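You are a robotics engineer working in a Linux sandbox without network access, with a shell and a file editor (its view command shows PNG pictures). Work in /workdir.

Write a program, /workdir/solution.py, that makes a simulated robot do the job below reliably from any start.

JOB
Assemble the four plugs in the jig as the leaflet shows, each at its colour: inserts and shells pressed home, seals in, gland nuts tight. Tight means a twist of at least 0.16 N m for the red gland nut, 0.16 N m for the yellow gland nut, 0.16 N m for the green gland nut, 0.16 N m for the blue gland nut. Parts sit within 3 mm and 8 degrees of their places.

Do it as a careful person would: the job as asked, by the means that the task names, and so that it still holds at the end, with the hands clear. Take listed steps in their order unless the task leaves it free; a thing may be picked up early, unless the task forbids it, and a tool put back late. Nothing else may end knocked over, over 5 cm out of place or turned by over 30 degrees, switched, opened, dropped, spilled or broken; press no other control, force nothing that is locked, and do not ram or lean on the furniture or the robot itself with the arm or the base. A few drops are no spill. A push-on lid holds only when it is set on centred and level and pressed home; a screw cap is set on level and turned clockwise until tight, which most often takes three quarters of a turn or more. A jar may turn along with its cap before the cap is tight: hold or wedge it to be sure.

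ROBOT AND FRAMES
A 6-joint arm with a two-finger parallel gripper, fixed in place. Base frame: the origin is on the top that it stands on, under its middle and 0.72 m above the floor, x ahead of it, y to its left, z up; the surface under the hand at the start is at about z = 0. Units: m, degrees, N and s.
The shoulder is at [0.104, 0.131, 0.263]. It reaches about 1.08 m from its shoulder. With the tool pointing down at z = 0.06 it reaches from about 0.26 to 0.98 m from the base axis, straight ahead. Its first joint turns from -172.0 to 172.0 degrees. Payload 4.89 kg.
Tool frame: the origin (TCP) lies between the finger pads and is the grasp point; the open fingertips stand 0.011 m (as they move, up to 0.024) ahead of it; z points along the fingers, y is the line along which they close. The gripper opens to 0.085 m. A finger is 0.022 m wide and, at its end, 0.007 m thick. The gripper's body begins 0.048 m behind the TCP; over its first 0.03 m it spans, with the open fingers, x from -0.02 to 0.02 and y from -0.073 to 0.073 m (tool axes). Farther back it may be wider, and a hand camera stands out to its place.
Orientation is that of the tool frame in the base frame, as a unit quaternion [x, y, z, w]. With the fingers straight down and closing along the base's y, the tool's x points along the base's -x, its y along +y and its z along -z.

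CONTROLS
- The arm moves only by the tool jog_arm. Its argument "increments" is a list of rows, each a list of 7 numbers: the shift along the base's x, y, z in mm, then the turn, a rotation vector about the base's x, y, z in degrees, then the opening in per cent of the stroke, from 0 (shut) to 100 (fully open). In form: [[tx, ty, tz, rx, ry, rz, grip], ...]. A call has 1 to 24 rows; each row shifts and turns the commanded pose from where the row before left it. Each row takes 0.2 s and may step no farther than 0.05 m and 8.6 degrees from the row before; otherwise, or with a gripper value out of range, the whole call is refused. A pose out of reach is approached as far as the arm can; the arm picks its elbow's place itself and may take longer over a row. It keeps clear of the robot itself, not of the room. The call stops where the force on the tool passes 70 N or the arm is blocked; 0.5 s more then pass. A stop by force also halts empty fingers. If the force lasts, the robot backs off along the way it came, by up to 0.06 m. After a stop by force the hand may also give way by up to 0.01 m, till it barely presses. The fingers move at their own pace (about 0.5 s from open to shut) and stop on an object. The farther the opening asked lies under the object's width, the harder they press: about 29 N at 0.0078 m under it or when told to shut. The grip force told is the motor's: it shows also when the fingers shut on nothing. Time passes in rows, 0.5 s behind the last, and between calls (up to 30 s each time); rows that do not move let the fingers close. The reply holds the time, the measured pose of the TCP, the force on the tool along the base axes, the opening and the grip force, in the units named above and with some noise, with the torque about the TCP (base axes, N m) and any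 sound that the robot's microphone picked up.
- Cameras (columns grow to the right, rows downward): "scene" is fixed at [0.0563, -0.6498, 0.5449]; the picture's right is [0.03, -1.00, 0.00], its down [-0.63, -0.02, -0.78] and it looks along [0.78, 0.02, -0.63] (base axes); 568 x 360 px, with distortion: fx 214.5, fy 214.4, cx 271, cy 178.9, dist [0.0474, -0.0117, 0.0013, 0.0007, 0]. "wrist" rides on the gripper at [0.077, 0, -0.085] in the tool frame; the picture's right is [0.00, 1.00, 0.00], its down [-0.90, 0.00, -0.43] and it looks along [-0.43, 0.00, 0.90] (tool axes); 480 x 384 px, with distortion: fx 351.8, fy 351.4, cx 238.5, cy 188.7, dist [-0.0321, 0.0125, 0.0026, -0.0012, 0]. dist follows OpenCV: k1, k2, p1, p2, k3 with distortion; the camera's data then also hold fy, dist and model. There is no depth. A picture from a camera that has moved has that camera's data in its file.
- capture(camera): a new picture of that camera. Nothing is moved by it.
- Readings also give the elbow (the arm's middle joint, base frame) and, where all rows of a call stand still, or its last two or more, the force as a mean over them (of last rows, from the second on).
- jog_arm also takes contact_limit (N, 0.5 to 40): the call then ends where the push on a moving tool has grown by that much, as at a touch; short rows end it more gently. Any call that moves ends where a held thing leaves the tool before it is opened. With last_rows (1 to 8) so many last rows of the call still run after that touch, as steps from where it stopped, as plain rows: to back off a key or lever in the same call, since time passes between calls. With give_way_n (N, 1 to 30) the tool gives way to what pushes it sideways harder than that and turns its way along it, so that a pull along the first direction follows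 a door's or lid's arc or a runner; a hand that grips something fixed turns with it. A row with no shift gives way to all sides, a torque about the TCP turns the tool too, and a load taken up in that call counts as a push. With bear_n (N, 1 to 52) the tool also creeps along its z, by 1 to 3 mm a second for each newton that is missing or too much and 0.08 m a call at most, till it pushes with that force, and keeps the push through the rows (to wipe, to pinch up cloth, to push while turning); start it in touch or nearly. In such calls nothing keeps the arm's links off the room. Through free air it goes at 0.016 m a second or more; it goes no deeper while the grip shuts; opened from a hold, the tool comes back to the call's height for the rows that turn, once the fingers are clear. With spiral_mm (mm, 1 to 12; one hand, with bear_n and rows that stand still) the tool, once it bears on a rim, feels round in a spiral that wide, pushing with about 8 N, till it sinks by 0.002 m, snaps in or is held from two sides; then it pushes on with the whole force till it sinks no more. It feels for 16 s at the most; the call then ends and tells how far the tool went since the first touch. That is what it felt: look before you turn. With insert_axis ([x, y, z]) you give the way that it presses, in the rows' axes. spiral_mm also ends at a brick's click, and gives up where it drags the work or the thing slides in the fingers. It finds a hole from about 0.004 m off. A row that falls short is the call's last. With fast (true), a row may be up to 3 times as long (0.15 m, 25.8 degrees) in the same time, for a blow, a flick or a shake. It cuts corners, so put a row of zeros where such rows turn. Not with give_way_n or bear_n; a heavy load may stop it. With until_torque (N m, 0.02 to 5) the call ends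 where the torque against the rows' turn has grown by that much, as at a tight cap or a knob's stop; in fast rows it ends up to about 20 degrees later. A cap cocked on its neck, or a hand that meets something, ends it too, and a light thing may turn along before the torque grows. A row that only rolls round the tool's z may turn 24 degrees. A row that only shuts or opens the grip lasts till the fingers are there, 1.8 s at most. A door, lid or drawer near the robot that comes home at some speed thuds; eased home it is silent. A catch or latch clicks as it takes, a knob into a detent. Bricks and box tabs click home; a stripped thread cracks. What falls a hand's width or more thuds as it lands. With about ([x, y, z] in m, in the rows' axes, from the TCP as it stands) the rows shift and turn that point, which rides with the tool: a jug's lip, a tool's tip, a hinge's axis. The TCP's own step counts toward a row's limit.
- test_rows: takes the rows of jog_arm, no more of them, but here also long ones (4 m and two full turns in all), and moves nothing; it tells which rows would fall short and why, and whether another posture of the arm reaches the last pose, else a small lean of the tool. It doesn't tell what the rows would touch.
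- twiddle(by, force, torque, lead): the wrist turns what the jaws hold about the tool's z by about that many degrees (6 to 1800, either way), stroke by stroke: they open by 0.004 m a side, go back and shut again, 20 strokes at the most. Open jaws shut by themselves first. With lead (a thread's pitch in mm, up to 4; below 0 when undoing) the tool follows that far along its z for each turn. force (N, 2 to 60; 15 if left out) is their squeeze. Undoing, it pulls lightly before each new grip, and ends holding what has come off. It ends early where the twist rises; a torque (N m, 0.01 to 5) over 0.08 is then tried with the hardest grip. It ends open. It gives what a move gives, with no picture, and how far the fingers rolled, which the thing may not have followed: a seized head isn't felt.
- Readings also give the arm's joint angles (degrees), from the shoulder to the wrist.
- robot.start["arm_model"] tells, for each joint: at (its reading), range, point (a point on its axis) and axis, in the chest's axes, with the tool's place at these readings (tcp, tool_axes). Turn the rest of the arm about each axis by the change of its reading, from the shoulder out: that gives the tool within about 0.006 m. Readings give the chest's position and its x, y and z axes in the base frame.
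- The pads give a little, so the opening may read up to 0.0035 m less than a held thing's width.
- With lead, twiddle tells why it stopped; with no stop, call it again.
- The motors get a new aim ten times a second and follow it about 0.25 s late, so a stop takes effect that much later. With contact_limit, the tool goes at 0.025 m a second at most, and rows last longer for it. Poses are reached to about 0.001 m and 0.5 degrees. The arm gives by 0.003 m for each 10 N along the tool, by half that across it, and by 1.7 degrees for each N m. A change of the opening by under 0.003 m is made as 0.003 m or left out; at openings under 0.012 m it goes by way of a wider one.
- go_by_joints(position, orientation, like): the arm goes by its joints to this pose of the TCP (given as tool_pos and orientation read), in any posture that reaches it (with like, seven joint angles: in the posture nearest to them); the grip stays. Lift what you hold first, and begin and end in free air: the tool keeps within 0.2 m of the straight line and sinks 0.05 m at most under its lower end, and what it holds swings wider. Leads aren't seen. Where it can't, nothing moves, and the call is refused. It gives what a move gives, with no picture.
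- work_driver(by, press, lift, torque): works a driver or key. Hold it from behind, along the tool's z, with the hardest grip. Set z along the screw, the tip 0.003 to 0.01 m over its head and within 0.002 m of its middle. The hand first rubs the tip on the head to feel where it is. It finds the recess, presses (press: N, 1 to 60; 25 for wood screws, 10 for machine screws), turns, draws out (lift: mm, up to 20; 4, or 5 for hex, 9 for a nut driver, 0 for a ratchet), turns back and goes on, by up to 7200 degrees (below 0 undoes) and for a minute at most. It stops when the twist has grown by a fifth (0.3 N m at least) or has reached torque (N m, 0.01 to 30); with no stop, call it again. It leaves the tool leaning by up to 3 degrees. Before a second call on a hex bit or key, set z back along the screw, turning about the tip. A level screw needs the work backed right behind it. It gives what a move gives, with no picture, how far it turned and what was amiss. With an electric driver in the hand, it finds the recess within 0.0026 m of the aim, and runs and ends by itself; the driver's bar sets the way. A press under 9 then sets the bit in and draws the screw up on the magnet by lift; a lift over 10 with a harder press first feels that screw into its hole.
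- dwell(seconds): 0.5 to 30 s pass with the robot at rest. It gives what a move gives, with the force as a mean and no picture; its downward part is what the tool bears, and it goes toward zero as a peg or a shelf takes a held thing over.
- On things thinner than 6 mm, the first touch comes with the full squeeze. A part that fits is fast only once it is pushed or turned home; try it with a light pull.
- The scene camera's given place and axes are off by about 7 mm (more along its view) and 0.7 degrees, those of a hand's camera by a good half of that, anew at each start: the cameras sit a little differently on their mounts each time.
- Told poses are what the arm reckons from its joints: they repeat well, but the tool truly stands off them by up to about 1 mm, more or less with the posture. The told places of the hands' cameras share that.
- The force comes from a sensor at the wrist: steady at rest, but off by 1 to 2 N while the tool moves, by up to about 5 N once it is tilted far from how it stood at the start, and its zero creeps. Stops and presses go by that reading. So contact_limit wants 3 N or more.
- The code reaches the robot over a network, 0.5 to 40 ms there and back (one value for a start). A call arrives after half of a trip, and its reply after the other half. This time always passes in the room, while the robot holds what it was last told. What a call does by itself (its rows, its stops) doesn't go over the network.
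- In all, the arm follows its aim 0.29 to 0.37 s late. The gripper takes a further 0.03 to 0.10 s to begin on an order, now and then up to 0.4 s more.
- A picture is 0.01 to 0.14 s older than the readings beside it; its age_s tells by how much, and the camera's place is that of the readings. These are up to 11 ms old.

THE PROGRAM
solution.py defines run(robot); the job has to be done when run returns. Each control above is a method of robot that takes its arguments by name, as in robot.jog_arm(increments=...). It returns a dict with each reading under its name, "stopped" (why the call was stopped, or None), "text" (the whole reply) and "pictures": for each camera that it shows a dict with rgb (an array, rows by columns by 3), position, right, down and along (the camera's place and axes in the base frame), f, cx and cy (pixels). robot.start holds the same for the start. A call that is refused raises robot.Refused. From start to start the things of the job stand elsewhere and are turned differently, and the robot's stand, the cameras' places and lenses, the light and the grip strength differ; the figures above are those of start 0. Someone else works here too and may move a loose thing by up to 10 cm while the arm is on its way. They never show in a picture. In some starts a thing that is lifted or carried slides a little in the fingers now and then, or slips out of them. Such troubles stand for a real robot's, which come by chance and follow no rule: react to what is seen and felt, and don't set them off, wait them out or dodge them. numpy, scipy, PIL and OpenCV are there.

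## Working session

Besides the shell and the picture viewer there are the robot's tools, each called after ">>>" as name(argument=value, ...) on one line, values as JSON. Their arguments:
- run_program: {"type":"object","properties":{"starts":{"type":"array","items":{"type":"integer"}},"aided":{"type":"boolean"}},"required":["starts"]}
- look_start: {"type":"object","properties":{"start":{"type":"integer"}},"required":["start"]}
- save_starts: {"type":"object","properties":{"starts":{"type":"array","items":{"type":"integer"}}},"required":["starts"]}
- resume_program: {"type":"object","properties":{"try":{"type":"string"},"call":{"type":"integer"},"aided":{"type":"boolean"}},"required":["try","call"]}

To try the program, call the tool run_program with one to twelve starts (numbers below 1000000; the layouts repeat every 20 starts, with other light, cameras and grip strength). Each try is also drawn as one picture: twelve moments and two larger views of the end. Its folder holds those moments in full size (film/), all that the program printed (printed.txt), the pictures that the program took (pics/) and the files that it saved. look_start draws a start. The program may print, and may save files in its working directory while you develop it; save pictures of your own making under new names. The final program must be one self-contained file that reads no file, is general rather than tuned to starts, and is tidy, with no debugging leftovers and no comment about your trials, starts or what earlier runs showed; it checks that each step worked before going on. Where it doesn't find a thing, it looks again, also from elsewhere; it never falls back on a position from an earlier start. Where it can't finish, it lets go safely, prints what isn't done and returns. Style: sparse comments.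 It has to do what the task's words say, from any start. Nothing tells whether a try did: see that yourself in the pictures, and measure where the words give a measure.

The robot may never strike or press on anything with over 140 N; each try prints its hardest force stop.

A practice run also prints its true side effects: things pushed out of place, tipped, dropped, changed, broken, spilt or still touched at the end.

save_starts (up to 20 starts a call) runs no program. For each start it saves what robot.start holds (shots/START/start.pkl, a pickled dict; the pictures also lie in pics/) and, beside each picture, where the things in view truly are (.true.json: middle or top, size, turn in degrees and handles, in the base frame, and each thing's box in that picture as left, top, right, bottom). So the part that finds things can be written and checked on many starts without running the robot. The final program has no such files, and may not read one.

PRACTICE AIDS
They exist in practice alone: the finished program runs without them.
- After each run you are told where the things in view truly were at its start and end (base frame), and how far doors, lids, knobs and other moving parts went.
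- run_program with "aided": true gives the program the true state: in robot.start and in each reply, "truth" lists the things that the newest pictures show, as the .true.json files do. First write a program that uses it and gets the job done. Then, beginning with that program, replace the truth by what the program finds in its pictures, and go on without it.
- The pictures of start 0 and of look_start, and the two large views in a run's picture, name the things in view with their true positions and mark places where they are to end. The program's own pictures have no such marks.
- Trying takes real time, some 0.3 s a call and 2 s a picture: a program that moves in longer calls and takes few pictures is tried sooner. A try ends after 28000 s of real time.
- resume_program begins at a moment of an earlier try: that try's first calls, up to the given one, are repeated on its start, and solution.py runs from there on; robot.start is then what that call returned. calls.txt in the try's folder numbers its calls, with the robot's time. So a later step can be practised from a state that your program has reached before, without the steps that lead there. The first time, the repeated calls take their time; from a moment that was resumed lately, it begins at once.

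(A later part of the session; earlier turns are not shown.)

```bash
cd /workdir; cat src/10_head.py src/15_hand.py src/20_view.py src/30_jig.py
```

```text
"""Assembles four plugs in their jig: inserts, shells, seals, gland nuts. Lengths are in mm."""
import itertools

import cv2
import numpy as np
from scipy import ndimage
from scipy.optimize import least_squares
from scipy.spatial.transform import Rotation

COLOURS = ("red", "yellow", "green", "blue")
UP = np.array([0.0, 0.0, 1.0])
TOOL_DOWN = np.diag([-1.0, 1.0, -1.0])

JIG_HALF = (148.0, 35.5)
JIG_HEIGHT = 26.0
STATIONS = (-111.0, -37.0, 37.0, 111.0)
PATCH_Y, PATCH_HALF = -29.4, (17.0, 5.5)
PIN_X = 9.5
BLOCK_HALF, BLOCK_HEIGHT = 62.0, 24.0


class Trouble(Exception):
    """A step did not work out."""


def turn(axis, degrees):
    """Rotation matrices about an axis; broadcasts over the angles."""
    axis = np.asarray(axis, float)
    vec = np.radians(np.asarray(degrees, float))[..., None] * axis / np.linalg.norm(axis, axis=-1, keepdims=True)
    return Rotation.from_rotvec(vec.reshape(-1, 3)).as_matrix().reshape(vec.shape[:-1] + (3, 3))


def rot_z(degrees):
    return turn(UP, degrees)


def rot_y(degrees):
    return turn([0, 1, 0], degrees)


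def from_rotvec(degrees):
    return Rotation.from_rotvec(degrees, degrees=True).as_matrix()


def to_rotvec(R):
    return Rotation.from_matrix(R).as_rotvec(degrees=True)


def unit(v):
    return v / np.maximum(np.linalg.norm(v, axis=-1, keepdims=True), 1e-9)


def wrap(degrees, period=360.0):
    return (degrees + period / 2) % period - period / 2


def bearing(v):
    return np.degrees(np.arctan2(v[..., 1], v[..., 0]))


def slant(v):
    """Angle between a direction and the vertical."""
    return np.degrees(np.arccos(np.clip(v[..., 2], -1, 1)))


def ramp(x, zero, one):
    return np.clip((x - zero) / (one - zero), 0, 1)


def grid(*axes):
    return np.stack(np.meshgrid(*axes, indexing="ij"), -1).reshape(-1, len(axes)).astype(float)


class Pose:
    def __init__(self, R, p):
        self.R, self.p = np.asarray(R, float), np.asarray(p, float)

    def __matmul__(self, other):
        return Pose(self.R @ other.R, self.R @ other.p + self.p)

    def inverse(self):
        return Pose(self.R.T, -self.R.T @ self.p)

    def to_world(self, points):
        return np.asarray(points, float) @ self.R.T + self.p

    def to_local(self, points):
        return (np.asarray(points, float) - self.p) @ self.R

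    def shifted(self, by):
        return Pose(self.R, self.p + by)

    @property
    def axis(self):
        return self.R[:, 2]


# ---------------------------------------------------------------- the robot's build

SHOULDER = np.array([60.0, 0.0, 263.0])
UPPER_ARM, FOREARM, SIDE_STEP, WRIST_LINK, HAND_LENGTH = 425.0, 392.0, 133.0, 100.0, 242.0
BASE_PLATE = ((12.0, -30.0), (150.0, 182.0), 110.0)
MAX_ROLL = 170.0
FULL_GAP = 85.0


def fingertip(gap):
    """How far the fingertips stand ahead of the TCP."""
    return np.sqrt(57.15 ** 2 - ((gap - 11) / 2) ** 2) - 32.85


def finger_sections(gap):
    """Cross-sections of one finger from its tip back: (z, half width, inner y, outer y)."""
    tip, inner = fingertip(gap), gap / 2
    return np.array([(tip, 11, inner, inner + 7.5), (tip - 12, 11, inner, inner + 7.5),
                     (tip - 15, 11, inner, inner + 11.5), (tip - 34, 13.5, inner, inner + 16),
                     (tip - 42, 15, inner, inner + 29), (-48, 20, 0.7 * inner, max(inner + 32, 58)),
                     (-72, 20, 0.7 * inner, max(inner + 32, 64))])


def finger_outline(gap):
    z, half, inner, outer = finger_sections(gap).T
    return np.array([[np.c_[sx * half, sy * y, z] for sx, y in ((-1, inner), (1, inner), (1, outer), (-1, outer))]
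                     for sy in (-1, 1)]).transpose(0, 2, 1, 3)


def hand_points(gap):
    """Points on the fingers, the gripper's body and its camera, in the tool frame."""
    sections = finger_sections(gap)
    points = []
    for back in (0, 6, 12, 16, 25, 34, 42, 52, 64, 78, 90):
        z = sections[0, 0] - back
        half, inner, outer = (np.interp(-z, -sections[:, 0], sections[:, i]) for i in (1, 2, 3))
        across = np.linspace(inner, outer, 2 + int((outer - inner) / 14))
        points.append(grid(np.linspace(-half, half, 5 if back == 0 else 3), np.r_[across, -across], [z]))
    ring = rot_z(np.arange(0, 360, 30))[:, :, 0] * 42
    points += [ring - z * UP for z in (74, 100, 130, 160, 190)]
    points += [grid([-20, 0, 20], [-14, 0, 14], [-48]), grid([-62, -48], [-25, 0, 25], [-66, -118]),
               grid([62, 84, 106], [-46, -23, 0, 23, 46], [-66, -104])]
    return np.concatenate(points)


class Posture:
    """The arm's joints for one or many tool poses."""

    def __init__(self, R, p):
        z = R[..., 2]
        self.wrist = p - HAND_LENGTH * z
        flat = self.wrist - SHOULDER
        radius = np.hypot(flat[..., 0], flat[..., 1])
        self.heading = bearing(flat) - np.degrees(np.arcsin(np.minimum(SIDE_STEP / radius, 1)))
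        frame = rot_z(self.heading)
        ahead, self.left = frame[..., 0], frame[..., 1]
        self.out = unit(np.cross(z, self.left))
        self.roll = np.degrees(np.arctan2((R[..., 1] * self.out).sum(-1), -(R[..., 0] * self.out).sum(-1)))
        self.knuckle = self.wrist - WRIST_LINK * self.out - SIDE_STEP * self.left
        span = self.knuckle - SHOULDER
        length = np.linalg.norm(span, axis=-1)
        bend = np.arccos(np.clip((UPPER_ARM ** 2 + length ** 2 - FOREARM ** 2) / (2 * UPPER_ARM * length), -1, 1))
        rise = np.arctan2(span[..., 2], (span * ahead).sum(-1)) + bend
        self.elbow = SHOULDER + UPPER_ARM * (np.cos(rise)[..., None] * ahead + np.sin(rise)[..., None] * UP)
        fold = (unit(self.knuckle - self.elbow) * -self.out).sum(-1)
        self.strain = ramp(length, 770, 810) + ramp(length, 220, 130) + ramp(radius, 260, 190)
        self.in_reach = ((length < 810) & (length > 130) & (radius > 190) & (np.abs(self.heading) < 165)
                         & (np.abs(self.roll) <= MAX_ROLL) & (np.abs((z * self.left).sum(-1)) < 0.88) & (fold < 0.3))

    def links(self):
        """Centres of balls of radius 60 that cover the forearm and the wrist."""
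        forearm = [self.elbow + t * (self.knuckle - self.elbow) for t in (0, 0.25, 0.5, 0.7, 0.85, 1)]
        return np.stack(forearm + [self.knuckle + y * self.left for y in (65, SIDE_STEP)] + [self.wrist], -2)


def rolled(z, p, roll):
    """The orientations with this finger direction and this angle of the last joint."""
    out = Posture(np.stack([z, z, z], -1), p).out
    x = (turn(z, roll) @ -out[..., None])[..., 0]
    return np.stack([x, np.cross(z, x), z], -1)


def straight(a, b, step=45.0, step_degrees=8.0):
    spin = to_rotvec(b.R @ a.R.T)
    count = int(max(1, np.ceil(np.linalg.norm(b.p - a.p) / step), np.ceil(np.linalg.norm(spin) / step_degrees)))
    return [Pose(from_rotvec(spin * t) @ a.R, a.p + t * (b.p - a.p)) for t in np.arange(1, count + 1) / count]


def swing(a, b):
    """Poses on an arc round the arm's base, along which the last joint stays in its range."""
    ends = []
    for pose in (a, b):
        flat = pose.p - SHOULDER
        ends.append(np.r_[bearing(flat), np.hypot(*flat[:2]), pose.p[2], pose.axis @ rot_z(bearing(flat)), Posture(pose.R, pose.p).roll])
    for count in range(1, 120):
        v = ends[0] + np.linspace(0, 1, count + 1)[:, None] * (ends[1] - ends[0])
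        frames = rot_z(v[:, 0])
        p = frames[:, :, 0] * v[:, 1:2] + v[:, 2:3] * UP + SHOULDER * [1, 1, 0]
        R = rolled(unit((frames @ v[:, 3:6, None])[..., 0]), p, v[:, 6])
        spins = np.linalg.norm(to_rotvec(R[1:] @ R[:-1].transpose(0, 2, 1)), axis=1)
        if np.linalg.norm(np.diff(p, axis=0), axis=1).max() < 48 and spins.max() < 8.4 and count > abs(v[-1, 6] - v[0, 6]) / 30:
            return [Pose(*pose) for pose in zip(R[1:], p[1:])]
    raise Trouble("no way between two poses")


# ---------------------------------------------------------------- pictures

class View:
    """A picture, the place of its camera, and its colours measured against the bench top's."""

    def __init__(self, picture, camera, bench_tint=None):
        self.camera = camera
        self.rgb = picture["rgb"].astype(np.float32)
        self.K = np.array([[picture["f"], 0, picture["cx"]], [0, picture.get("fy", picture["f"]), picture["cy"]], [0, 0, 1.0]])
        self.dist = np.array(picture.get("dist", np.zeros(5)), float)
        self.height, self.width = self.rgb.shape[:2]
        self.clear = np.ones((self.height, self.width), np.float32)
        logs = np.log(cv2.GaussianBlur(self.rgb, (0, 0), 0.7) + 6)
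        tint = logs[..., [0, 2]] - logs[..., [1]]
        if bench_tint is None:
            green = -(tint[..., 0] + 0.35 * tint[..., 1])
            chosen = green > np.percentile(green, 80)
            bench_tint = np.append(np.median(tint[chosen], 0), np.median(logs[chosen, 1]))
        self.bench_tint = bench_tint
        self.u, self.v = (tint - bench_tint[:2]).astype(np.float32).transpose(2, 0, 1)
        self.light = (logs.max(2) - bench_tint[2]).astype(np.float32)
        self.tone = cv2.GaussianBlur(np.sqrt(self.rgb + 4), (0, 0), 0.5)
        self.maps = {}

    def shade(self, name):
        """How much each pixel looks like a colour, from 0 to 1."""
        if name not in self.maps:
            u, v, light = self.u, self.v, self.light
            rule = {
                "red": lambda: ramp(u, 0.62, 0.85) * ramp(v + 0.25 * u, -0.25, -0.05),
                "yellow": lambda: ramp(v, -0.4, -0.65) * ramp(u, 0.05, 0.15) * ramp(u + 0.15 * v, 0.5, 0.4),
                "green": lambda: ramp(u, -0.17, -0.32) * ramp(v, 0.25, 0.1),
                "blue": lambda: ramp(v, 0.32, 0.52) * ramp(u, 0.1, 0.0),
                "black": lambda: (ramp(cv2.morphologyEx(light, cv2.MORPH_BLACKHAT, np.ones((65, 65))), 0.35, 0.6) * ramp(light, -0.4, -0.65)
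                                  * ramp(np.abs(u - 0.1), 0.35, 0.25) * ramp(np.abs(v - 0.15), 0.45, 0.3)),
                "brown": lambda: ramp(u, 0.13, 0.25) * ramp(u, 0.9, 0.7) * ramp(v + 0.5 * u, -0.2, -0.05) * ramp(light, 0.6, 0.3),
                "bench": lambda: (ramp(np.abs(cv2.GaussianBlur(u + 0.3 * v, (0, 0), 1) + 0.04), 0.115, 0.085)
                                  * ramp(np.abs(v), 0.35, 0.25) * ramp(light, -1.2, -0.9) * (self.rgb.max(2) < 232)),
            }[name]
            self.maps[name] = rule().astype(np.float32)
        return self.maps[name]

    def project(self, points):
        q = self.camera.to_local(points)
        depth = np.maximum(q[..., 2], 1.0)
        x, y = np.clip(q[..., 0] / depth, -1.7, 1.7), np.clip(q[..., 1] / depth, -1.7, 1.7)
        k1, k2, p1, p2, k3 = self.dist
        r = x * x + y * y
        g = 1 + r * (k1 + r * (k2 + r * k3))
        pixels = np.stack([x * g + 2 * p1 * x * y + p2 * (r + 2 * x * x), y * g + p1 * (r + 2 * y * y) + 2 * p2 * x * y], -1)
        return np.where(q[..., 2:] > 1.0, pixels * self.K.diagonal()[:2] + self.K[:2, 2], -1000.0)

    def rays(self, pixels):
        flat = cv2.undistortPoints(np.asarray(pixels, float).reshape(-1, 1, 2), self.K, self.dist).reshape(-1, 2)
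        return unit(np.c_[flat, np.ones(len(flat))] @ self.camera.R.T).reshape(np.shape(pixels)[:-1] + (3,))

    def on_level(self, pixels, z):
        rays = self.rays(pixels)
        return self.camera.p + rays * (z - self.camera.p[2]) / np.minimum(rays[..., 2:], -1e-3)

    def at(self, image, points):
        """The image's values where these points show; zero outside the picture."""
        return sample(image, self.project(points))


def sample(image, pixels):
    flat = pixels.reshape(-1, 2).astype(np.float32)
    padded = np.resize(flat, (len(flat) // 1024 + 1, 1024, 2))
    values = cv2.remap(image, padded, None, cv2.INTER_LINEAR)
    return values.reshape((-1,) + image.shape[2:])[:len(flat)].reshape(pixels.shape[:-1] + image.shape[2:])


def told_camera(picture):
    u, _, v = np.linalg.svd(np.array([picture["right"], picture["down"], picture["along"]], float).T)
    return Pose(u @ v, 1000 * np.array(picture["position"]))


def level_grid(centre, half, step, z):
    """Points of a level rectangle, indexed [x, y]."""
    xs, ys = (np.arange(-(h // step), h // step + 1) * step + c for c, h in zip(centre[:2], half))
    return grid(xs, ys, [z]).reshape(len(xs), len(ys), 3)


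# ---------------------------------------------------------------- the jig

def spot_jig(view, centre, half, step):
    """Places where a picture shows a brown bar with coloured patches on the bench, best first."""
    cells = level_grid(centre, (half, half), step, JIG_HEIGHT)
    brown, bench = view.at(view.shade("brown"), cells), view.at(view.shade("bench"), cells)
    brown *= view.at(view.clear, cells)
    patches = view.at(np.max([view.shade(c) for c in COLOURS], 0), cells)
    around = level_grid((0, 0), (200, 200), step, 0)
    best, best_yaw = np.full(brown.shape, -1.0), np.zeros(brown.shape)
    for yaw in np.arange(0, 360, 3.0):
        x, y = (around @ rot_z(yaw)).transpose(2, 0, 1)[:2]
        outside = np.maximum(np.abs(x) - JIG_HALF[0], np.abs(y) - JIG_HALF[1])
        patch = (np.abs(y - PATCH_Y) < PATCH_HALF[1]) & (np.abs(x[..., None] - STATIONS).min(-1) < PATCH_HALF[0])
        top, ring = (outside < 0) & ~patch, (outside > 4) & (outside < 40)

        def mean(image, where):
            return cv2.filter2D(image, -1, (where / where.sum()).astype(np.float32), borderType=cv2.BORDER_CONSTANT)

        score = mean(brown, top) * np.sqrt(np.maximum(mean(bench, ring), 0)) * (0.7 + 0.5 * mean(patches, patch))
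        best_yaw[score > best] = yaw
        best = np.maximum(best, score)
    peaks = np.argwhere((best == ndimage.maximum_filter(best, int(200 / step))) & (best > 0.15))
    found = [(best[i, j], Pose(rot_z(best_yaw[i, j]), cells[i, j])) for i, j in peaks]
    return sorted(found, key=lambda item: -item[0])


HOLES = np.array([(x + side * PIN_X, 0, 0) for x in STATIONS for side in (-1, 1)])
PATCHES = np.array([(x, PATCH_Y, 0) for x in STATIONS])


def jig_marks(view, jig):
    """The pixels of the jig's holes and colour patches, as (index into HOLES + PATCHES, pixel)."""
    red = view.rgb[..., 0] + 4
    dark = ramp(cv2.GaussianBlur(red, (0, 0), 0.8) / cv2.medianBlur(red.clip(0, 255).astype(np.uint8), 19), 0.85, 0.55)
    dark = (dark * view.clear).astype(np.float32)
    shifts = grid(np.arange(-14, 15), np.arange(-14, 15), [0])
    tries = [(view.at(dark, jig.to_world(HOLES @ rot_z(yaw).T + shifts[:, None])).sum(1), yaw) for yaw in np.arange(-4, 4.1, 0.5)]
    score, yaw = max(tries, key=lambda item: item[0].max())
    if score.max() < 3:
        return []
    jig = jig @ Pose(rot_z(yaw), shifts[score.argmax()])
    marks = []
    for index, mark in enumerate(np.r_[HOLES, PATCHES]):
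        is_hole = index < len(HOLES)
        around = level_grid((0, 0), (5.5, 5.5) if is_hole else (22, 8), 0.25, 0)
        for _ in range(4):
            cells = jig.to_world(mark + around)
            if view.at(view.clear, cells).min() < 0.99:
                break
            colours = view.at(view.rgb, cells)
            if is_hole:
                radius = np.linalg.norm(around, axis=-1)
                weight = ramp(colours[..., 0] / max(np.median(colours[radius > 4, 0]), 1), 0.85, 0.6) * (radius < 4.5)
            else:
                board = np.median(np.r_[colours[:8, 20:], colours[-8:, 20:]], (0, 1))
                paint = np.median(colours[50:-50, 24:-24], (0, 1)) - board
                weight = ramp((colours - board) @ paint / max(paint @ paint, 100), 0.3, 0.7) * (around[..., 1] > -6.5)
            area = weight.sum() / 16
            if not (8 < area < 40 if is_hole else 300 < area < 450):
                break
            mark = mark + (weight[..., None] * around).sum((0, 1)) / weight.sum()
        else:
            marks.append((index, view.project(jig.to_world(mark))))
    return marks


def calibrate(views, jig, mount):
    """The jig's pose and the camera's true mount that together explain the marks in all views."""
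    marks = [jig_marks(view, jig) for view in views]
    if sum(len(found) >= 6 for found in marks) < 4:
        raise Trouble("the jig's holes were not seen from enough sides")

    def unpack(x):
        return jig @ Pose(rot_z(x[3]), x[:3]), mount @ Pose(from_rotvec(x[7:10]), x[4:7])

    def misfit(x):
        new_jig, new_mount = unpack(x)
        places = new_jig.to_world(np.r_[HOLES, PATCHES + [0, x[10], 0]])
        errors = [[(new_jig.p[2] - JIG_HEIGHT) / 3], x[4:7] / 30, x[7:10] / 3, [x[10] / 3]]
        for view, found in zip(views, marks):
            view.camera = view.tool @ new_mount
            errors += [view.project(places[index]) - pixel for index, pixel in found]
        return np.concatenate(errors)

    result = least_squares(misfit, np.zeros(11), loss="soft_l1", f_scale=0.3)
    if np.median(np.abs(misfit(result.x))) > 0.6:
        raise Trouble("the views of the jig do not agree")
    return unpack(result.x)


def station_colours(views, jig):
    spots = jig.to_world(PATCHES[:, None] + grid(np.arange(-12, 13, 4), [-2, 0, 2], [0]))
    votes = sum(np.array([view.at(view.shade(colour) * view.clear, spots).mean(1) for colour in COLOURS]) for view in views)
    order = max(itertools.permutations(range(4)), key=lambda p: votes[range(4), p].sum())
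    return dict(zip(COLOURS, order))
```

```bash
cd /workdir; cat src/40_parts.py src/45_fit.py
```

```text
# ---------------------------------------------------------------- the parts' shapes

RADIALS = rot_z(np.arange(0, 360, 15))[:, :, 0]


def spread(a, b, step=1.2):
    count = max(1, int(round(np.linalg.norm(b - a) / step)))
    return a + (np.arange(count)[:, None] + 0.5) / count * (b - a)


class Lathe:
    """A round solid; its section runs counter-clockwise through (radius, z)."""

    def __init__(self, section, x=0.0):
        self.section, self.offset = np.array(section, float), np.array([x, 0.0, 0.0])
        steps = np.roll(self.section, -1, 0) - self.section
        self.normals = unit(steps[:, ::-1] * [1, -1])
        self.map = np.zeros((480, 240), np.uint8)
        cv2.fillPoly(self.map, [((self.section + [0, 30]) * 8).round().astype(np.int32)], 1)
        rings = [RADIALS * r + z * UP + self.offset for r, z in self.section]
        self.pieces = [np.r_[a, b] for a, b, step in zip(rings, rings[1:], steps) if step[1] > 0]

    def inside(self, points):
        q = points - self.offset
        rows, columns = ((q[..., 2] + 30) * 8).round().astype(int), (np.hypot(q[..., 0], q[..., 1]) * 8).round().astype(int)
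        return self.map[rows.clip(0, 479), columns.clip(0, 239)] > 0

    def edges(self, eye):
        eye = eye - self.offset
        for i, ((r, z), normal) in enumerate(zip(self.section, self.normals)):
            if r > 0:
                count = int(2 * np.pi * r / 1.2)
                frames = rot_z(np.arange(count) * 360 / count)
                ring = frames[:, :, 0] * r + z * UP
                facing = [((frames[:, :, 0] * n[0] + n[1] * UP) * (eye - ring)).sum(1) for n in (self.normals[i - 1], normal)]
                shows = (facing[0] * facing[1] < 0) | (self.normals[i - 1] @ normal < 0.5)
                yield ring[shows] + self.offset, frames[shows, :, 1]
            if normal[0] > 0.05:
                cosine = (r - normal[1] * (eye[2] - z) / normal[0]) / max(np.hypot(*eye[:2]), 1e-6)
                for side in (-1, 1) if abs(cosine) < 1 else ():
                    radial = rot_z(bearing(eye) + side * np.degrees(np.arccos(cosine)))[:, 0]
                    a, b = (radial * radius + height * UP for radius, height in self.section[[i, (i + 1) % len(self.section)]])
                    yield spread(a, b) + self.offset, np.tile(unit(b - a), (len(spread(a, b)), 1))


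class Box:
    def __init__(self, centre, half):
        self.centre, self.half = np.array(centre, float), np.array(half, float)
        self.pieces = [self.centre + grid([-1, 1], [-1, 1], [-1, 1]) * self.half]

    def inside(self, points):
        return (np.abs(points - self.centre) < self.half).all(-1)

    def edges(self, eye):
        for a, b in itertools.combinations(self.pieces[0], 2):
            if np.count_nonzero(a - b) == 1:
                yield spread(a, b), np.tile(unit(b - a), (len(spread(a, b)), 1))


class Shape:
    """A part about the middle of its bounding box, z up as it sits in the plug."""

    def __init__(self, name, body, extras=()):
        self.name, self.body, self.solids = name, body, [body, *extras]
        self.pieces = [piece for solid in self.solids for piece in solid.pieces]
        self.hull = np.unique(np.concatenate(self.pieces).round(2), axis=0)
        self.radius = np.linalg.norm(self.hull, axis=1).max()
        self.half_height = round(self.hull[:, 2].max())
        self.middle = np.average([piece.mean(0) for piece in body.pieces], 0, [np.ptp(piece, axis=0).prod() for piece in body.pieces])

    def edges(self, eye, solids=None):
        """Points of the outline and creases that show from the eye, with their directions."""
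        points, directions = (np.concatenate(items) for items in zip(*(edge for solid in solids or self.solids for edge in solid.edges(eye))))
        sight = points[:, None] + unit(eye - points)[:, None] * np.r_[0.6, 1.2, np.arange(2, 46, 1.5)][:, None]
        outward = unit(points * [1, 1, 0]) * 0.15
        hidden = np.any([solid.inside(sight + outward[:, None]) for solid in self.solids], 0).any(1)
        return points[~hidden], directions[~hidden]


INSERT = Shape("insert", Lathe([(0, -2.6), (18.4, -2.6), (18.5, 1.3), (15.5, 1.3), (15.5, 11.9), (0, 11.9)]), [
    *(Lathe([(0, -22), (1, -22), (1.9, -20), (1.9, -2.6), (0, -2.6)], x) for x in (-PIN_X, PIN_X)),
    *(Box((x, 0, 16), (2.9, 3.95, 4.05)) for x in (-PIN_X, PIN_X)),
    *(Lathe([(0, 20), (2.15, 20), (2.15, 21.8), (0, 21.8)], x) for x in (-PIN_X, PIN_X)),
    Box((0, 0, 16.3), (0.75, 3.75, 4.4))])
SHELL = Shape("shell", Lathe([(16, -21.7), (18.45, -21.7), (18.7, -18), (18.7, 4.7), (17.7, 7.9), (12, 12), (10.1, 14.2),
                              (9.7, 21.7), (6.9, 21.7), (6.9, 8), (16, 2)]))
NUT = Shape("gland nut", Lathe([(10, -10.6), (13.5, -10.6), (13.9, -7), (13.9, 7), (13, 11), (4.7, 11), (4.7, 8.3), (10, 8.3)]))
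SEAL = Shape("seal", Lathe([(3.6, -8.6), (6.25, -8.6), (6.55, -6.5), (6.55, 6.5), (6.25, 8.6), (3.6, 8.6)]))


class Part:
    def __init__(self, shape, colour, pose=None):
        self.shape, self.colour, self.pose = shape, colour, pose

    def __str__(self):
        return self.shape.name if self.shape is SEAL else f"{self.colour} {self.shape.name}"

    @property
    def centre(self):
        return self.pose.p

    def solids(self):
        return [self.pose.to_world(piece) for piece in self.shape.pieces]


# ---------------------------------------------------------------- finding parts in pictures

def edge_profiles(shape, pose, view, reach, solids=None):
    """The shape's visible edge points, their pixels and normals, and the contrast along those normals."""
    points, directions = shape.edges(pose.to_local(view.camera.p), solids)
    pixels = view.project(pose.to_world(points))
    along = view.project(pose.to_world(points + directions)) - pixels
    scale = view.K[0, 0] / np.linalg.norm(pose.p - view.camera.p)
    keep = (sample(view.clear, pixels) > 0.99) & (np.linalg.norm(along, axis=1) > 0.3 * scale)
    points, pixels, along = points[keep], pixels[keep], unit(along[keep])
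    normals = along[:, ::-1] * [1, -1]
    offsets = np.arange(-np.ceil(2 * reach) - 1, np.ceil(2 * reach) + 2) / 2
    spots = pixels[:, None] + normals[:, None] * offsets[:, None]
    tones = sum(sample(view.tone, spots + along[:, None] * side) for side in (-1, 0, 1)) / 3
    contrast = np.linalg.norm(tones[:, 2:] - tones[:, :-2], axis=-1)
    return points, pixels, normals, offsets[1:-1], contrast


def edge_support(shape, pose, views, solids=None):
    """The share of the shape's edges that the pictures bear out."""
    found = []
    for view in views:
        *_, offsets, contrast = edge_profiles(shape, pose, view, 2.5, solids)
        near = contrast[:, np.abs(offsets) <= 0.5].max(1, initial=0)
        found.append(ramp(near, 0.15, 0.7) * ramp(near / (contrast.max(1, initial=0) + 1e-6), 0.5, 0.9))
    return np.concatenate(found).sum() / (sum(map(len, found)) + 10)


def fit_edges(shape, pose, views, freedom, axes=None, reach=2.5, solids=None):
    """Moves the shape onto the pictures' edges. Freedom is how far it may shift (mm) and turn (degrees) in these axes."""
    axes = np.eye(3) if axes is None else axes
    start, x, freedom = pose, np.zeros(6), np.maximum(np.array(freedom, float), 1e-3)

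    def moved(x):
        return Pose(from_rotvec(axes @ x[3:]) @ start.R, start.p + axes @ x[:3])

    for spread_mm in np.geomspace(reach, 0.2, 9):
        pose, nudged = moved(x), [moved(x + 0.1 * step) for step in np.eye(6)]
        normal_matrix, pull = np.diag(freedom ** -2), -x * freedom ** -2
        for view in views:
            width = max(spread_mm * view.K[0, 0] / np.linalg.norm(pose.p - view.camera.p), 0.6)
            points, pixels, normals, offsets, contrast = edge_profiles(shape, pose, view, 2.5 * width + 0.5, solids)
            left, middle, right = contrast[:, :-2], contrast[:, 1:-1], contrast[:, 2:]
            peak = (middle >= left) & (middle > right)
            where = offsets[1:-1] + 0.25 * (left - right) / np.where(peak, left - 2 * middle + right, -1e9)
            chance = peak * ramp(middle, 0.15, 1.5) * np.exp(-0.5 * (where / width) ** 2)
            errors = (chance * where).sum(1) / (chance.sum(1) + 1e-9)
            weights = chance.sum(1) / (chance.sum(1) + 0.25) / (3 * width) ** 2
            slopes = np.array([((view.project(other.to_world(points)) - pixels) * normals).sum(1) / 0.1 for other in nudged])
            normal_matrix += (slopes * weights) @ slopes.T
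            pull += (slopes * weights) @ errors
        x = x + np.linalg.solve(normal_matrix, pull)
    return moved(x)


class Blot:
    """The patch of one colour that a view shows round a point."""

    def __init__(self, view, colour, point, radius):
        self.view = view
        scale = view.K[0, 0] / np.linalg.norm(point - view.camera.p)
        self.zoom = min(1.0, 28 / (radius * scale))
        half = int(1.3 * radius * scale * self.zoom) + 3
        self.corner = view.project(point) - half / self.zoom
        pixels = self.corner + grid(*2 * [np.arange(2 * half + 1)]).reshape(2 * half + 1, -1, 2)[..., ::-1] / self.zoom
        others = np.max([sample(view.shade(other), pixels) for other in COLOURS if other != colour], 0)
        clear = sample(view.clear, pixels) > 0.5
        mask = (sample(view.shade(colour), pixels) > 0.5) & clear
        labels = ndimage.label(ndimage.binary_fill_holes(ndimage.binary_closing(mask, iterations=1)))[0]
        distance = np.linalg.norm(pixels - view.project(point), axis=-1) / (radius * scale)
        counts = np.bincount(labels[distance < 0.6], minlength=2)[1:]
        self.mask = np.isin(labels, 1 + np.flatnonzero(counts > 0.2 * counts.max())) & (distance < 1.3)
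        self.counts = clear & ((others < 0.5) | self.mask)
        self.whole = clear[distance < 0.9].mean()
        self.centre = pixels[self.mask].mean(0) if self.mask.any() else view.project(point)

    def overlap(self, shape, pose):
        drawn = np.zeros(self.mask.shape, np.uint8)
        outlines = (self.view.project(pose.to_world(shape.body.pieces)) - self.corner) * self.zoom
        middle = outlines.mean((0, 1))
        outlines -= 0.5 * unit(outlines - middle)
        for outline in (outlines * 16).round().astype(np.int32):
            cv2.fillConvexPoly(drawn, cv2.convexHull(outline), 1, shift=4)
        drawn = (drawn > 0) & self.counts
        return (drawn & self.mask).sum() / max((drawn | self.mask).sum(), 1)


def crossing(views, pixels, near):
    """The point where the pixels' rays meet."""
    matrix, vector = 0.003 * np.eye(3), 0.003 * near
    for view, pixel in zip(views, pixels):
        ray = view.rays(pixel)
        across = np.eye(3) - np.outer(ray, ray)
        matrix, vector = matrix + across, vector + across @ view.camera.p
    return np.linalg.solve(matrix, vector)


def sightings(views, colours, cells):
    """For each colour, the cells on which the views agree that something of that colour stands there."""
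    seen, votes = np.zeros(cells.shape[:-1]), {colour: np.zeros(cells.shape[:-1]) for colour in colours}
    for view in views:
        pixels = view.project(cells)
        weight = sample(view.clear, pixels) * ramp(np.linalg.norm(cells - view.camera.p, axis=-1), 750, 450)
        seen += weight
        for colour in colours:
            votes[colour] += weight * sample(view.shade(colour), pixels)
    found = {}
    for colour in colours:
        blur = 0.8 if colour == "black" else 1.8
        share = ndimage.gaussian_filter(votes[colour] / np.maximum(seen, 1.3), (0, blur, blur))
        peaks = (share == ndimage.maximum_filter(share, (5, 5 * blur + 1, 5 * blur + 1))) & (share > 0.3)
        found[colour] = cells[peaks][np.argsort(-share[peaks])]
    return found


def best_views(views, point, radius, count=4):
    """Near views that show the point whole, from different sides."""
    rim = point + radius * np.r_[np.eye(3), -np.eye(3)]
    left = [view for view in views if view.at(view.clear, rim).mean() > 0.6]
    chosen = []
    while left and len(chosen) < count:
        def cost(view):
            sight = view.camera.p - point
            alike = max((unit(sight) @ unit(other.camera.p - point) for other in chosen), default=0)
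            return np.linalg.norm(sight) * (2 - view.at(view.clear, rim).min() + ramp(alike, 0.85, 1))
        chosen.append(min(left, key=cost))
        left.remove(chosen[-1])
    return chosen


TILTS = np.array([rot_z(heading) @ rot_y(tilt) for tilt in (0, 49, 78, 106, 142, 180) for heading in np.arange(0, 360 if tilt % 180 else 1, 24)])


def rest_gap(shape, pose):
    """How far a pose is from resting on the bench, the block or the jig."""
    low = pose.to_world(shape.hull)[:, 2].min()
    if shape is INSERT and -1 < low < 25 and slant(pose.axis) < 60:
        return 0.0
    return max(min(abs(low), abs(low - 25)) - 1.5, 0.0)


def recognise(shape, colour, point, views):
    """The pose in which the shape best explains what is seen near a point, and how well (up to 1)."""
    views = best_views(views, point, shape.radius)
    if len(views) < 2:
        return 0.0, None
    for _ in range(3):
        blots = [Blot(view, colour, point, max(shape.radius, 12)) for view in views]
        whole = [blot for blot in blots if blot.whole > 0.97 and blot.mask.any()] or blots
        point = crossing([blot.view for blot in whole], [blot.centre for blot in whole], point)

    def overlap(pose):
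        return np.mean([blot.overlap(shape, pose) for blot in blots])

    guesses = [Pose(R, point - R @ shape.middle) for R in TILTS]
    scores = np.array([overlap(pose) - 0.005 * min(rest_gap(shape, pose), 8) for pose in guesses])
    scores[0] += 0.05
    if scores.max() < 0.5:
        return 0.0, None
    results = []
    for i in np.argsort(-scores)[:4]:
        pose = guesses[i]
        if scores[i] < scores.max() - 0.12 or any(pose.axis @ other.axis > 0.9 for _, other in results):
            continue
        pose = climb(overlap, pose, shape.middle, tilting=i > 0)
        pose = settle_spin(shape, fit_edges(shape, pose, views, [4, 4, 4] + 2 * [15 if i else 4] + [0], pose.R, 1.5, [shape.body]), views)
        pose = fit_edges(shape, pose, views, [3, 3, 3, 5, 5, 10 * (shape is INSERT)], pose.R, 1.2)
        quality = 0.7 * overlap(pose) + 0.3 * edge_support(shape, pose, views) - 0.02 * min(rest_gap(shape, pose), 8)
        results.append((quality + 0.015 * (slant(pose.axis) < 12), pose))
    return max(results, key=lambda item: item[0])


def climb(score, pose, pivot, tilting):
    best = score(pose)
    for size in (2.0, 1.0, 1.0):
        for step in np.r_[np.eye(5), -np.eye(5)] * size:
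            if tilting or not step[3:].any():
                R = pose.R @ from_rotvec(4 * np.append(step[3:], 0))
                other = Pose(R, pose.p + (pose.R - R) @ pivot + step[:3])
                value = score(other)
                if value > best:
                    best, pose = value, other
    return pose


def settle_spin(shape, pose, views):
    """Turns an insert about its axis till its pins and terminals match."""
    if shape is not INSERT:
        return pose
    options = [Pose(pose.R @ rot_z(spin), pose.p) for spin in np.arange(0, 180, 7.5)]
    return max(options, key=lambda option: edge_support(INSERT, option, views, INSERT.solids[1:]))
```

```bash
cd /workdir; cat src/50_bench.py src/60_arm.py src/80_job.py; cat dev.py off.py solution.py
```

```text
# ---------------------------------------------------------------- what stands on the bench

class Bench:
    """A height map laid along the jig; y runs from the jig towards the leaflet and the wall."""
    HALF, COARSE, FINE = np.array([760.0, 560.0]), 5.0, 1.25
    LEVELS = np.r_[np.arange(0, 60, 3), 60, 70, 80, 90, 100, 115, 130, 160, 190, 220, 250, 280]
    UNKNOWN, LEAFLET, WALL = 110.0, 275.0, 415.0

    def __init__(self, jig):
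        self.jig = jig
        self.frame = Pose(jig.R, jig.p * [1, 1, 0])
        self.local = level_grid((0, 0), self.HALF, self.COARSE, 0)
        self.cells = self.frame.to_world(self.local)
        self.carved = np.full(self.cells.shape[:2], self.UNKNOWN)
        self.parts, self.block = [], None
        self.fields = {}

    def changed(self):
        self.fields = {}

    def carve(self, view):
        """Whatever lies on a ray that ends on bare bench is free air."""
        bare = cv2.erode((view.shade("bench") * view.clear > 0.5).astype(np.float32), np.ones((3, 3)))
        for z in (0, 12, 25, 40, 60, 80):
            todo = self.carved > z
            self.carved[todo] = np.where(view.at(bare, self.cells[todo] + z * UP) > 0.5, z, self.carved[todo])
        self.changed()

    def boxes(self):
        centre, half, top = BASE_PLATE
        boxes = [(self.jig, JIG_HALF, JIG_HEIGHT), (Pose(np.eye(3), [*centre, 0]), np.add(half, 15), top)]
        return boxes + ([(self.block, (BLOCK_HALF, BLOCK_HALF), BLOCK_HEIGHT)] if self.block else [])

    def strange_things(self):
        """Heights of everything but the jig, the block and the parts."""
        heights = self.carved.copy()
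        for pose, half, _ in self.boxes():
            heights[(np.abs(pose.to_local(self.cells)[..., :2]) < np.add(half, 20)).all(-1)] = 0
        for part in self.parts:
            heights[np.linalg.norm((self.cells - part.centre)[..., :2], axis=-1) < part.shape.radius + 20] = 0
        y = self.local[0, :, 1]
        areas = ndimage.label(ndimage.binary_opening(self.carved == 0, np.ones((5, 5))))[0]
        bare = areas == np.bincount(areas[areas > 0], minlength=2)[1:].argmax() + 1
        back = np.where(bare, y, 120).max(1).clip(120)
        wide = ndimage.grey_closing(back, 50) < back + 40
        leaning = np.clip((y - back[:, None]) * 2.2, 0, self.LEAFLET)
        heights = np.where(wide[:, None] & (back[:, None] > 120) & (leaning > 0), leaning, np.maximum(heights, leaning))
        heights[:, y > self.WALL] = 999
        return heights

    def to_index(self, points):
        return (self.frame.to_local(points)[..., :2] + self.HALF) / self.FINE

    def heights(self, without):
        size = (2 * self.HALF / self.FINE).astype(int) + 1
        heights = cv2.resize(self.strange_things().astype(np.float32), tuple(size[::-1]), interpolation=cv2.INTER_NEAREST)
        patches = [(pose.to_world(grid([-half[0], half[0]], [-half[1], half[1]], [0])), top) for pose, half, top in self.boxes()]
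        patches.append((SHOULDER + 135 * rot_z(np.arange(0, 360, 20))[:, :, 0], 270))
        for part in self.parts:
            if part is not without:
                patches += [(points, points[:, 2].max()) for points in part.solids()]
        for points, top in patches:
            corners = self.to_index(points)[:, ::-1]
            low = np.clip(corners.min(0).astype(int), 0, size[::-1] - 1)
            window = heights[low[1]:max(int(corners[:, 1].max()) + 2, 0), low[0]:max(int(corners[:, 0].max()) + 2, 0)]
            if window.size:
                stamp = np.zeros(window.shape, np.float32)
                cv2.fillConvexPoly(stamp, cv2.convexHull(((corners - low) * 16).round().astype(np.int32)), float(top), shift=4)
                np.maximum(window, stamp, out=window)
        return heights

    def clearance(self, points, without=None):
        """Level distance from each point to the nearest thing that reaches up to it."""
        if without not in self.fields:
            heights = self.heights(without)
            self.fields = {without: np.array([
                (4 * self.FINE * cv2.distanceTransform((heights <= level).astype(np.uint8), cv2.DIST_L2, 5).clip(0, 50)).astype(np.uint8)
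                for level in self.LEVELS])}
        field = self.fields[without]
        i, j = np.moveaxis(np.clip(self.to_index(points).round().astype(int), 0, np.array(field.shape[1:]) - 1), -1, 0)
        level = np.searchsorted(self.LEVELS, points[..., 2] - 1.5, "right") - 1
        return np.where(level < 0, -1.0, field[level, i, j] / 4 - self.FINE / 2)

    def room(self, R, p, points, without=None):
        """For tool poses, the least clearance of these tool points and of the arm; negative out of reach."""
        posture = Posture(R, p)
        hand = self.clearance(points @ np.swapaxes(R, -1, -2) + p[..., None, :], without).min(-1)
        links = posture.links()
        arm_clear = (self.clearance(links[..., 3:, :] - 58 * UP, without) > 55).all(-1)
        from_wall = self.WALL - self.frame.to_local(links)[..., 1] - 60
        under_shelf = (links[..., 2] + 60 < np.interp(from_wall, [20, 170, 215, 216], [420, 600, 600, 9999])).all(-1)
        return np.where(posture.in_reach & arm_clear & under_shelf, hand, -9.0)


# ---------------------------------------------------------------- moving and looking

class Arm:
    """Keeps track of the commanded pose, which the rows of jog_arm build on."""

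    def __init__(self, robot):
        self.robot = robot
        self.reply = robot.start
        self.aim, self.aim_known = self.pose, False
        self.asked_gap = self.gap
        self.heard = ""
        self.told_mount = self.mount = self.pose.inverse() @ told_camera(robot.start["pictures"]["wrist"])
        self.bench_tint = None

    @property
    def pose(self):
        return Pose(Rotation.from_quat(self.reply["orientation"]).as_matrix(), 1000 * np.array(self.reply["tool_pos"]))

    @property
    def gap(self):
        return 1000 * self.reply["opening"]

    @property
    def force(self):
        return np.array(self.reply["force"], float)

    def rows(self, poses):
        grip = float(np.clip(100 * self.asked_gap / FULL_GAP, 0, 100))
        return [[*(b.p - a.p).tolist(), *to_rotvec(b.R @ a.R.T).tolist(), grip] for a, b in zip([self.aim] + poses, poses)]

    def follow(self, poses, **options):
        """Runs through the poses; tells whether the call ran to its end."""
        for first in range(0, len(poses), 24):
            chunk = poses[first:first + 24]
            self.reply = self.robot.jog_arm(increments=self.rows(chunk), **options)
            self.heard += "".join(line for line in self.reply["text"].splitlines() if line.startswith("heard"))
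            start, self.aim = self.aim, chunk[-1]
            if self.reply["stopped"] and "contact_limit" in options:
                way = unit(self.aim.p - start.p)
                self.aim = Pose(self.aim.R, start.p + way * (way @ (self.pose.p - start.p)))
                return False
            if self.reply["stopped"] or "bear_n" in options or "fall short" in self.reply["text"]:
                self.aim, self.aim_known = self.pose, False
                return not self.reply["stopped"] and "bear_n" in options
        return True

    def line(self, goal, step=45.0, **options):
        return self.follow(straight(self.aim, goal, step), **options)

    def lift(self, by, step=45.0, **options):
        return self.line(self.aim.shifted(by * UP), step, **options)

    def set_gap(self, gap):
        self.asked_gap = gap
        self.follow([self.aim] * 2)

    def anchor(self):
        """Makes the commanded pose exactly known again; the hand has to be in free air."""
        if self.aim_known:
            return
        try:
            self.reply = self.robot.go_by_joints(position=(self.aim.p / 1000).tolist(), like=list(self.reply["joint angles"]),
                                                 orientation=Rotation.from_matrix(self.aim.R).as_quat().tolist())
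            self.aim_known = True
        except self.robot.Refused:
            self.aim = self.pose

    def can_follow(self, poses):
        spread = [poses[i] for i in np.unique(np.linspace(len(poses) - 1, 0, min(len(poses), 24)).round().astype(int))]
        try:
            return "would fall short" not in self.robot.test_rows(increments=self.rows(spread))
        except self.robot.Refused:
            return True

    def picture(self):
        picture = self.robot.capture(camera="wrist")["pictures"]["wrist"]
        tool = Pose(told_camera(picture).R @ self.told_mount.R.T, self.pose.p)
        view = View(picture, tool @ self.mount, self.bench_tint)
        view.tool = tool
        for finger in finger_outline(self.gap):
            for piece in zip(finger, finger[1:]):
                outline = view.project(tool.to_world(np.concatenate(piece))).clip(-2000, 2000)
                cv2.fillConvexPoly(view.clear, cv2.convexHull(outline.astype(np.int32)), 0.0)
        view.clear = cv2.erode(view.clear, np.ones((5, 5)))
        return view


def stack(poses):
    return np.array([pose.R for pose in poses]), np.array([pose.p for pose in poses])


class Pilot:
    """Finds free ways over the bench and places to look from."""

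    def __init__(self, arm, bench):
        self.arm, self.bench = arm, bench
        self.held, self.in_hand = None, None

    def outline(self, gap):
        points = hand_points(gap)
        return np.r_[points, self.in_hand.to_world(self.held.shape.hull[::4])] if self.held else points

    def ways(self, a, b):
        """Ways between two poses: direct, over the top, and round by the front of the bench."""
        frame = self.bench.frame
        routes = [[]]
        for front in (np.inf, 90, -60):
            for height in (100, 130, 170, 210, 250, 295):
                sides = []
                for end in (a, b):
                    x, y, z = frame.to_local(end.p)
                    sides.append([Pose(end.R, frame.to_world(p)) for p in ((x, y, max(z, min(height, 130))), (x, min(y, front), max(z, height)))])
                routes.append(sides[0] + sides[1][::-1])
        for route in routes:
            stops = [a] + route + [b]
            yield [pose for s, t in zip(stops, stops[1:]) if np.abs(s.p - t.p).max() + np.abs(s.R - t.R).max() > 1e-6 for pose in swing(s, t)]

    def way_to(self, goal, gap):
        points = self.outline(gap)
        start = self.arm.aim
        ends = self.bench.room(*stack([start, goal]), points, self.held)
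        refusals = 0
        for way in self.ways(start, goal):
            if not way:
                return [goal]
            dense = [pose for s, t in zip([start] + way, way) for pose in straight(s, t, 16, 4)]
            R, p = stack(dense)
            travelled = [np.linalg.norm((p - end.p)[:, :2], axis=1) + 2 * np.linalg.norm(to_rotvec(R @ end.R.T), axis=1) for end in (start, goal)]
            sag = np.minimum(np.min(travelled, 0) / 3, 15)
            wanted = np.minimum(15, np.min([room - 1.5 + 0.1 * t for room, t in zip(ends, travelled)], 0))
            if (self.bench.room(R, p - sag[:, None] * UP, points, self.held) >= wanted).all():
                if self.arm.can_follow(way):
                    return way
                refusals += 1
                if refusals == 3:
                    break
        return None

    def go(self, goal, gap=None):
        """Travels to the goal; tells whether there was a way."""
        arm = self.arm
        way = self.way_to(goal, arm.gap if gap is None else max(gap, arm.gap))
        if way is None:
            return False
        if gap is not None:
            arm.asked_gap = gap
        if not arm.follow(way + [goal]):
            raise Trouble("the arm was stopped on its way: " + str(arm.reply["stopped"]))
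        arm.anchor()
        return True

    def look(self, target, distance, slant_wanted=22.0, azimuth=None, unlike=()):
        """A picture of a point from the handiest free place, or None."""
        arm = self.arm
        options = grid(np.arange(0, 360, 15), [8, 22, 32, 42, 52, 62], [1, 1.25, 1.6])
        azimuths, slants, farther = options.T
        sight = arm.mount.R @ unit(np.array([0, -0.1, 1]))
        R = rot_z(azimuths) @ rot_y(np.degrees(np.arctan2(-sight[0], sight[2])) - slants) @ TOOL_DOWN
        rays = R @ sight
        p = target - rays * (distance * farther)[:, None] - R @ arm.mount.p
        cost = np.abs(slants - slant_wanted) / 10 + 6 * (farther - 1) + effort(arm.aim, R, p) / 2 + 2 * Posture(R, p).strain
        if azimuth is not None:
            cost += np.abs(wrap(azimuths - azimuth)) / 8
        for view in unlike:
            cost += 10 * ramp(np.degrees(np.arccos(np.clip(rays @ unit(target - view.camera.p), -1, 1))), 42, 10)
        cost[self.bench.room(R, p - 10 * UP, self.outline(FULL_GAP), self.held) < 15] = np.inf
        cost[~Posture(R, p).in_reach] = np.inf
        for best in np.argsort(cost)[:6]:
            if np.isfinite(cost[best]) and self.go(Pose(R[best], p[best]), FULL_GAP):
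                view = arm.picture()
                self.bench.carve(view)
                return view
        return None


def effort(start, R, p):
    """Roughly the seconds that the arm takes from a pose to others."""
    roll = np.abs(Posture(R, p).roll - Posture(start.R, start.p).roll)
    lean = np.degrees(np.arccos(np.clip(R[..., 2] @ start.axis, -1, 1)))
    return np.maximum(np.hypot(roll, lean) / 42, np.linalg.norm(p - start.p, axis=-1) / 240)


# ---------------------------------------------------------------- the job

class Job:
    def __init__(self, robot):
        self.robot = robot
        self.arm = Arm(robot)
        self.views = []

    def find_jig(self):
        arm = self.arm
        scene = self.robot.start["pictures"]["scene"]
        guesses = spot_jig(View(scene, told_camera(scene)), (250, -100), 850, 6)
        jig = guesses[0][1]
        self.bench = Bench(jig)
        self.pilot = Pilot(arm, self.bench)
        here = jig.to_local(arm.aim.p)
        if here[1] > 40:
            arm.line(Pose(arm.aim.R, jig.to_world([0.6 * here[0], 40, here[2]])))
        view = self.pilot.look(jig.p, 330, azimuth=bearing(jig.R[:, 1]))
        jig = spot_jig(view, jig.p, 300, 3)[0][1]
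        self.bench.jig = jig
        arm.bench_tint = view.bench_tint
        self.views = [view]
        roll = Posture(arm.aim.R, arm.aim.p).roll
        heading = bearing(-arm.aim.R[:, 0]) + roll
        for roll, slant_wanted in np.array([(-135, 22), (-80, 42), (-45, 22), (45, 22), (90, 42), (135, 22)])[::-1 if roll > 0 else 1]:
            self.views.append(self.pilot.look(jig.p, 270, slant_wanted, heading - roll))
        self.views = [view for view in self.views if view]
        jig, arm.mount = calibrate(self.views, jig, arm.mount)
        self.bench = self.pilot.bench = Bench(jig)
        for view in self.views:
            self.bench.carve(view)
        self.stations = {colour: jig @ Pose(np.eye(3), [STATIONS[i], 0, 0]) for colour, i in station_colours(self.views, jig).items()}

    def survey(self):
        frame = self.bench.frame
        for x, y in ((-170, -90), (-370, -70), (-370, 190), (-170, 210), (170, 190), (370, 170), (370, -70), (170, -130)):
            target = frame.to_world([x, y, 0]) - SHOULDER * [1, 1, 0]
            target = target * max(1, 300 / np.linalg.norm(target)) + SHOULDER * [1, 1, 0]
            view = self.pilot.look(target, 380, unlike=self.views[-1:])
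            if view:
                self.views.append(view)
"""Development wrapper: logs what the program does."""
import sys,pickle,time,traceback
import numpy as np
np.set_printoptions(precision=1,suppress=True,linewidth=170)
LOG=None
def say(*a):
    global LOG
    if LOG is None: LOG=open('log.txt','w')
    print(*a,file=LOG,flush=True)
class Spy:
    def __init__(s,robot):
        s.r=robot; s.start=robot.start; s.Refused=robot.Refused; s.last=robot.start; s.n=0; s.f=open('shots.pkl','wb'); s.tag=''; s.t0=time.time(); s.truth=robot.start.get('truth')
    def __getattr__(s,name):
        def call(**k):
            s.n+=1
            try: r=getattr(s.r,name)(**k)
            except s.Refused as e: say(s.n,name,'REFUSED',e); raise
            if name=='capture':
                s.truth=r.get('truth',s.truth)
                pickle.dump(dict(n=s.n,tag=s.tag,pictures=r['pictures'],truth=r.get('truth'),**{q:s.last[q] for q in('tool_pos','orientation','opening')}),s.f); s.f.flush()
                say(s.n,'capture',s.tag)
            elif name=='test_rows':
                if 'would fall short' in r: say(s.n,'test_rows short:',str(r['would fall short'])[:200])
            else:
                s.last=r
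                std=('time','tool_pos','orientation','force','wrist_torque','opening','grasp_force','joint angles','elbow','joints allow','chest','mean force')
                ex=' / '.join(l for l in r['text'].split('\n') if not l.startswith(std))
                say(s.n,f"t={r['time']:.0f}",name[:3],len(k.get('increments',[])),{a:b for a,b in k.items() if a not in('increments','like','position','orientation')} or '',np.array(r['tool_pos'])*1000,'F',r['force'],'T',r['wrist_torque'],'gap',round(r['opening']*1000,1),r['grasp_force'],'j6',r['joint angles'][-1],ex[:250])
            return r
        return call
def load(path):
    out=[]
    with open(path,'rb') as f:
        while True:
            try: out.append(pickle.load(f))
            except EOFError: return out
"""Offline helpers: rebuild views from a logged try."""
import sys; sys.path.insert(0,'/workdir')
from lib import *
from dev import *
import glob
class Fake:
    def __init__(s,start): s.start=start
    def capture(s,camera): return s.cur
def replay(run,tags=None):
    meta=pickle.load(open(run+'/meta.pkl','rb')); S=load(run+'/shots.pkl')
    f=Fake(S[0]); arm=Arm(f); arm.told_mount=Pose(*meta['told']); arm.mount=Pose(*meta['mount']); V=[]
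    for i,r in enumerate(S):
        if i and tags and not tags(r): continue
        f.cur=r; arm.reply=r; v=arm.picture(); v.tag=r['tag']; v.n=r['n']; v.truth=r['truth']; v.gap=arm.gap
        if i==0: arm.bench_tint=v.bench_tint
        V.append(v)
    return meta,V
DATA=[d for d in sorted(glob.glob('/workdir/runs/01[345]_start*')) if glob.glob(d+'/meta.pkl')]
SH={'insert':INSERT,'shell':SHELL,'nut':NUT,'seal':SEAL}
def shape_of(name): return SH[name.split()[-1]]
def draw(shape,pose,v,size=56,out=280):
    c=v.project(pose.p); s=v.K[0,0]/np.linalg.norm(pose.p-v.camera.p); k=out/(size*s)
    M=np.array([[k,0,out/2-k*c[0]],[0,k,out/2-k*c[1]]]); im=cv2.warpAffine(np.clip(v.rgb[:,:,::-1]*1.25,0,255).astype(np.uint8),M,(out,out),flags=cv2.INTER_CUBIC)
    P,_=shape.edges(pose.to_local(v.camera.p))
    for q in v.project(pose.to_world(P))@M[:,:2].T+M[:,2]: cv2.circle(im,(int(q[0]*16),int(q[1]*16)),14,(255,255,255),-1,cv2.LINE_AA,4)
    return im
def sheet(ims,cols,path='/workdir/tmp/a.png'):
    ims=list(ims); ims+=[ims[0]*0]*(-len(ims)%cols); cv2.imwrite(path,np.vstack([np.hstack(ims[i:i+cols]) for i in range(0,len(ims),cols)]))
import sys; sys.path.insert(0,'/workdir')
from lib import *
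from dev import *
def run(robot):
    t0=time.time(); spy=Spy(robot); job=Job(spy)
    try:
        spy.tag='jig'; job.find_jig(); m=job.arm.told_mount.inverse()@job.arm.mount
        say('jig',job.bench.jig.p,bearing(job.bench.jig.R[:,0]),m.p,to_rotvec(m.R)*10,{c:s.p for c,s in job.stations.items()})
        spy.tag='survey'; job.survey()
        T={}
        for r in [robot.start]+load('shots.pkl'):
            for t in r['truth']: T[t['name']+(str(t['centre']) if 'seal' in t['name'] else '')]=t
        pickle.dump(dict(T=T,jig=(job.bench.jig.R,job.bench.jig.p),mount=(job.arm.mount.R,job.arm.mount.p),told=(job.arm.told_mount.R,job.arm.told_mount.p)),open('meta.pkl','wb'))
        todo=[t for t in T.values() if 'insert' in t['name']]
        for k in('nut','seal','shell'): todo.append(max((t for t in T.values() if k in t['name']),key=lambda t:np.hypot(*t['centre'][:2])))
        for t in todo:
            spy.tag=t['name']; c=np.array(t['centre'])*1000
            v=job.pilot.look(c,190); 
            w=job.pilot.look(c,190,35,unlike=[v] if v else [])
            if not(v and w): say('NO VIEW',t['name'])
    except Exception: say(traceback.format_exc())
    say('real',t0,time.time()-t0)
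```

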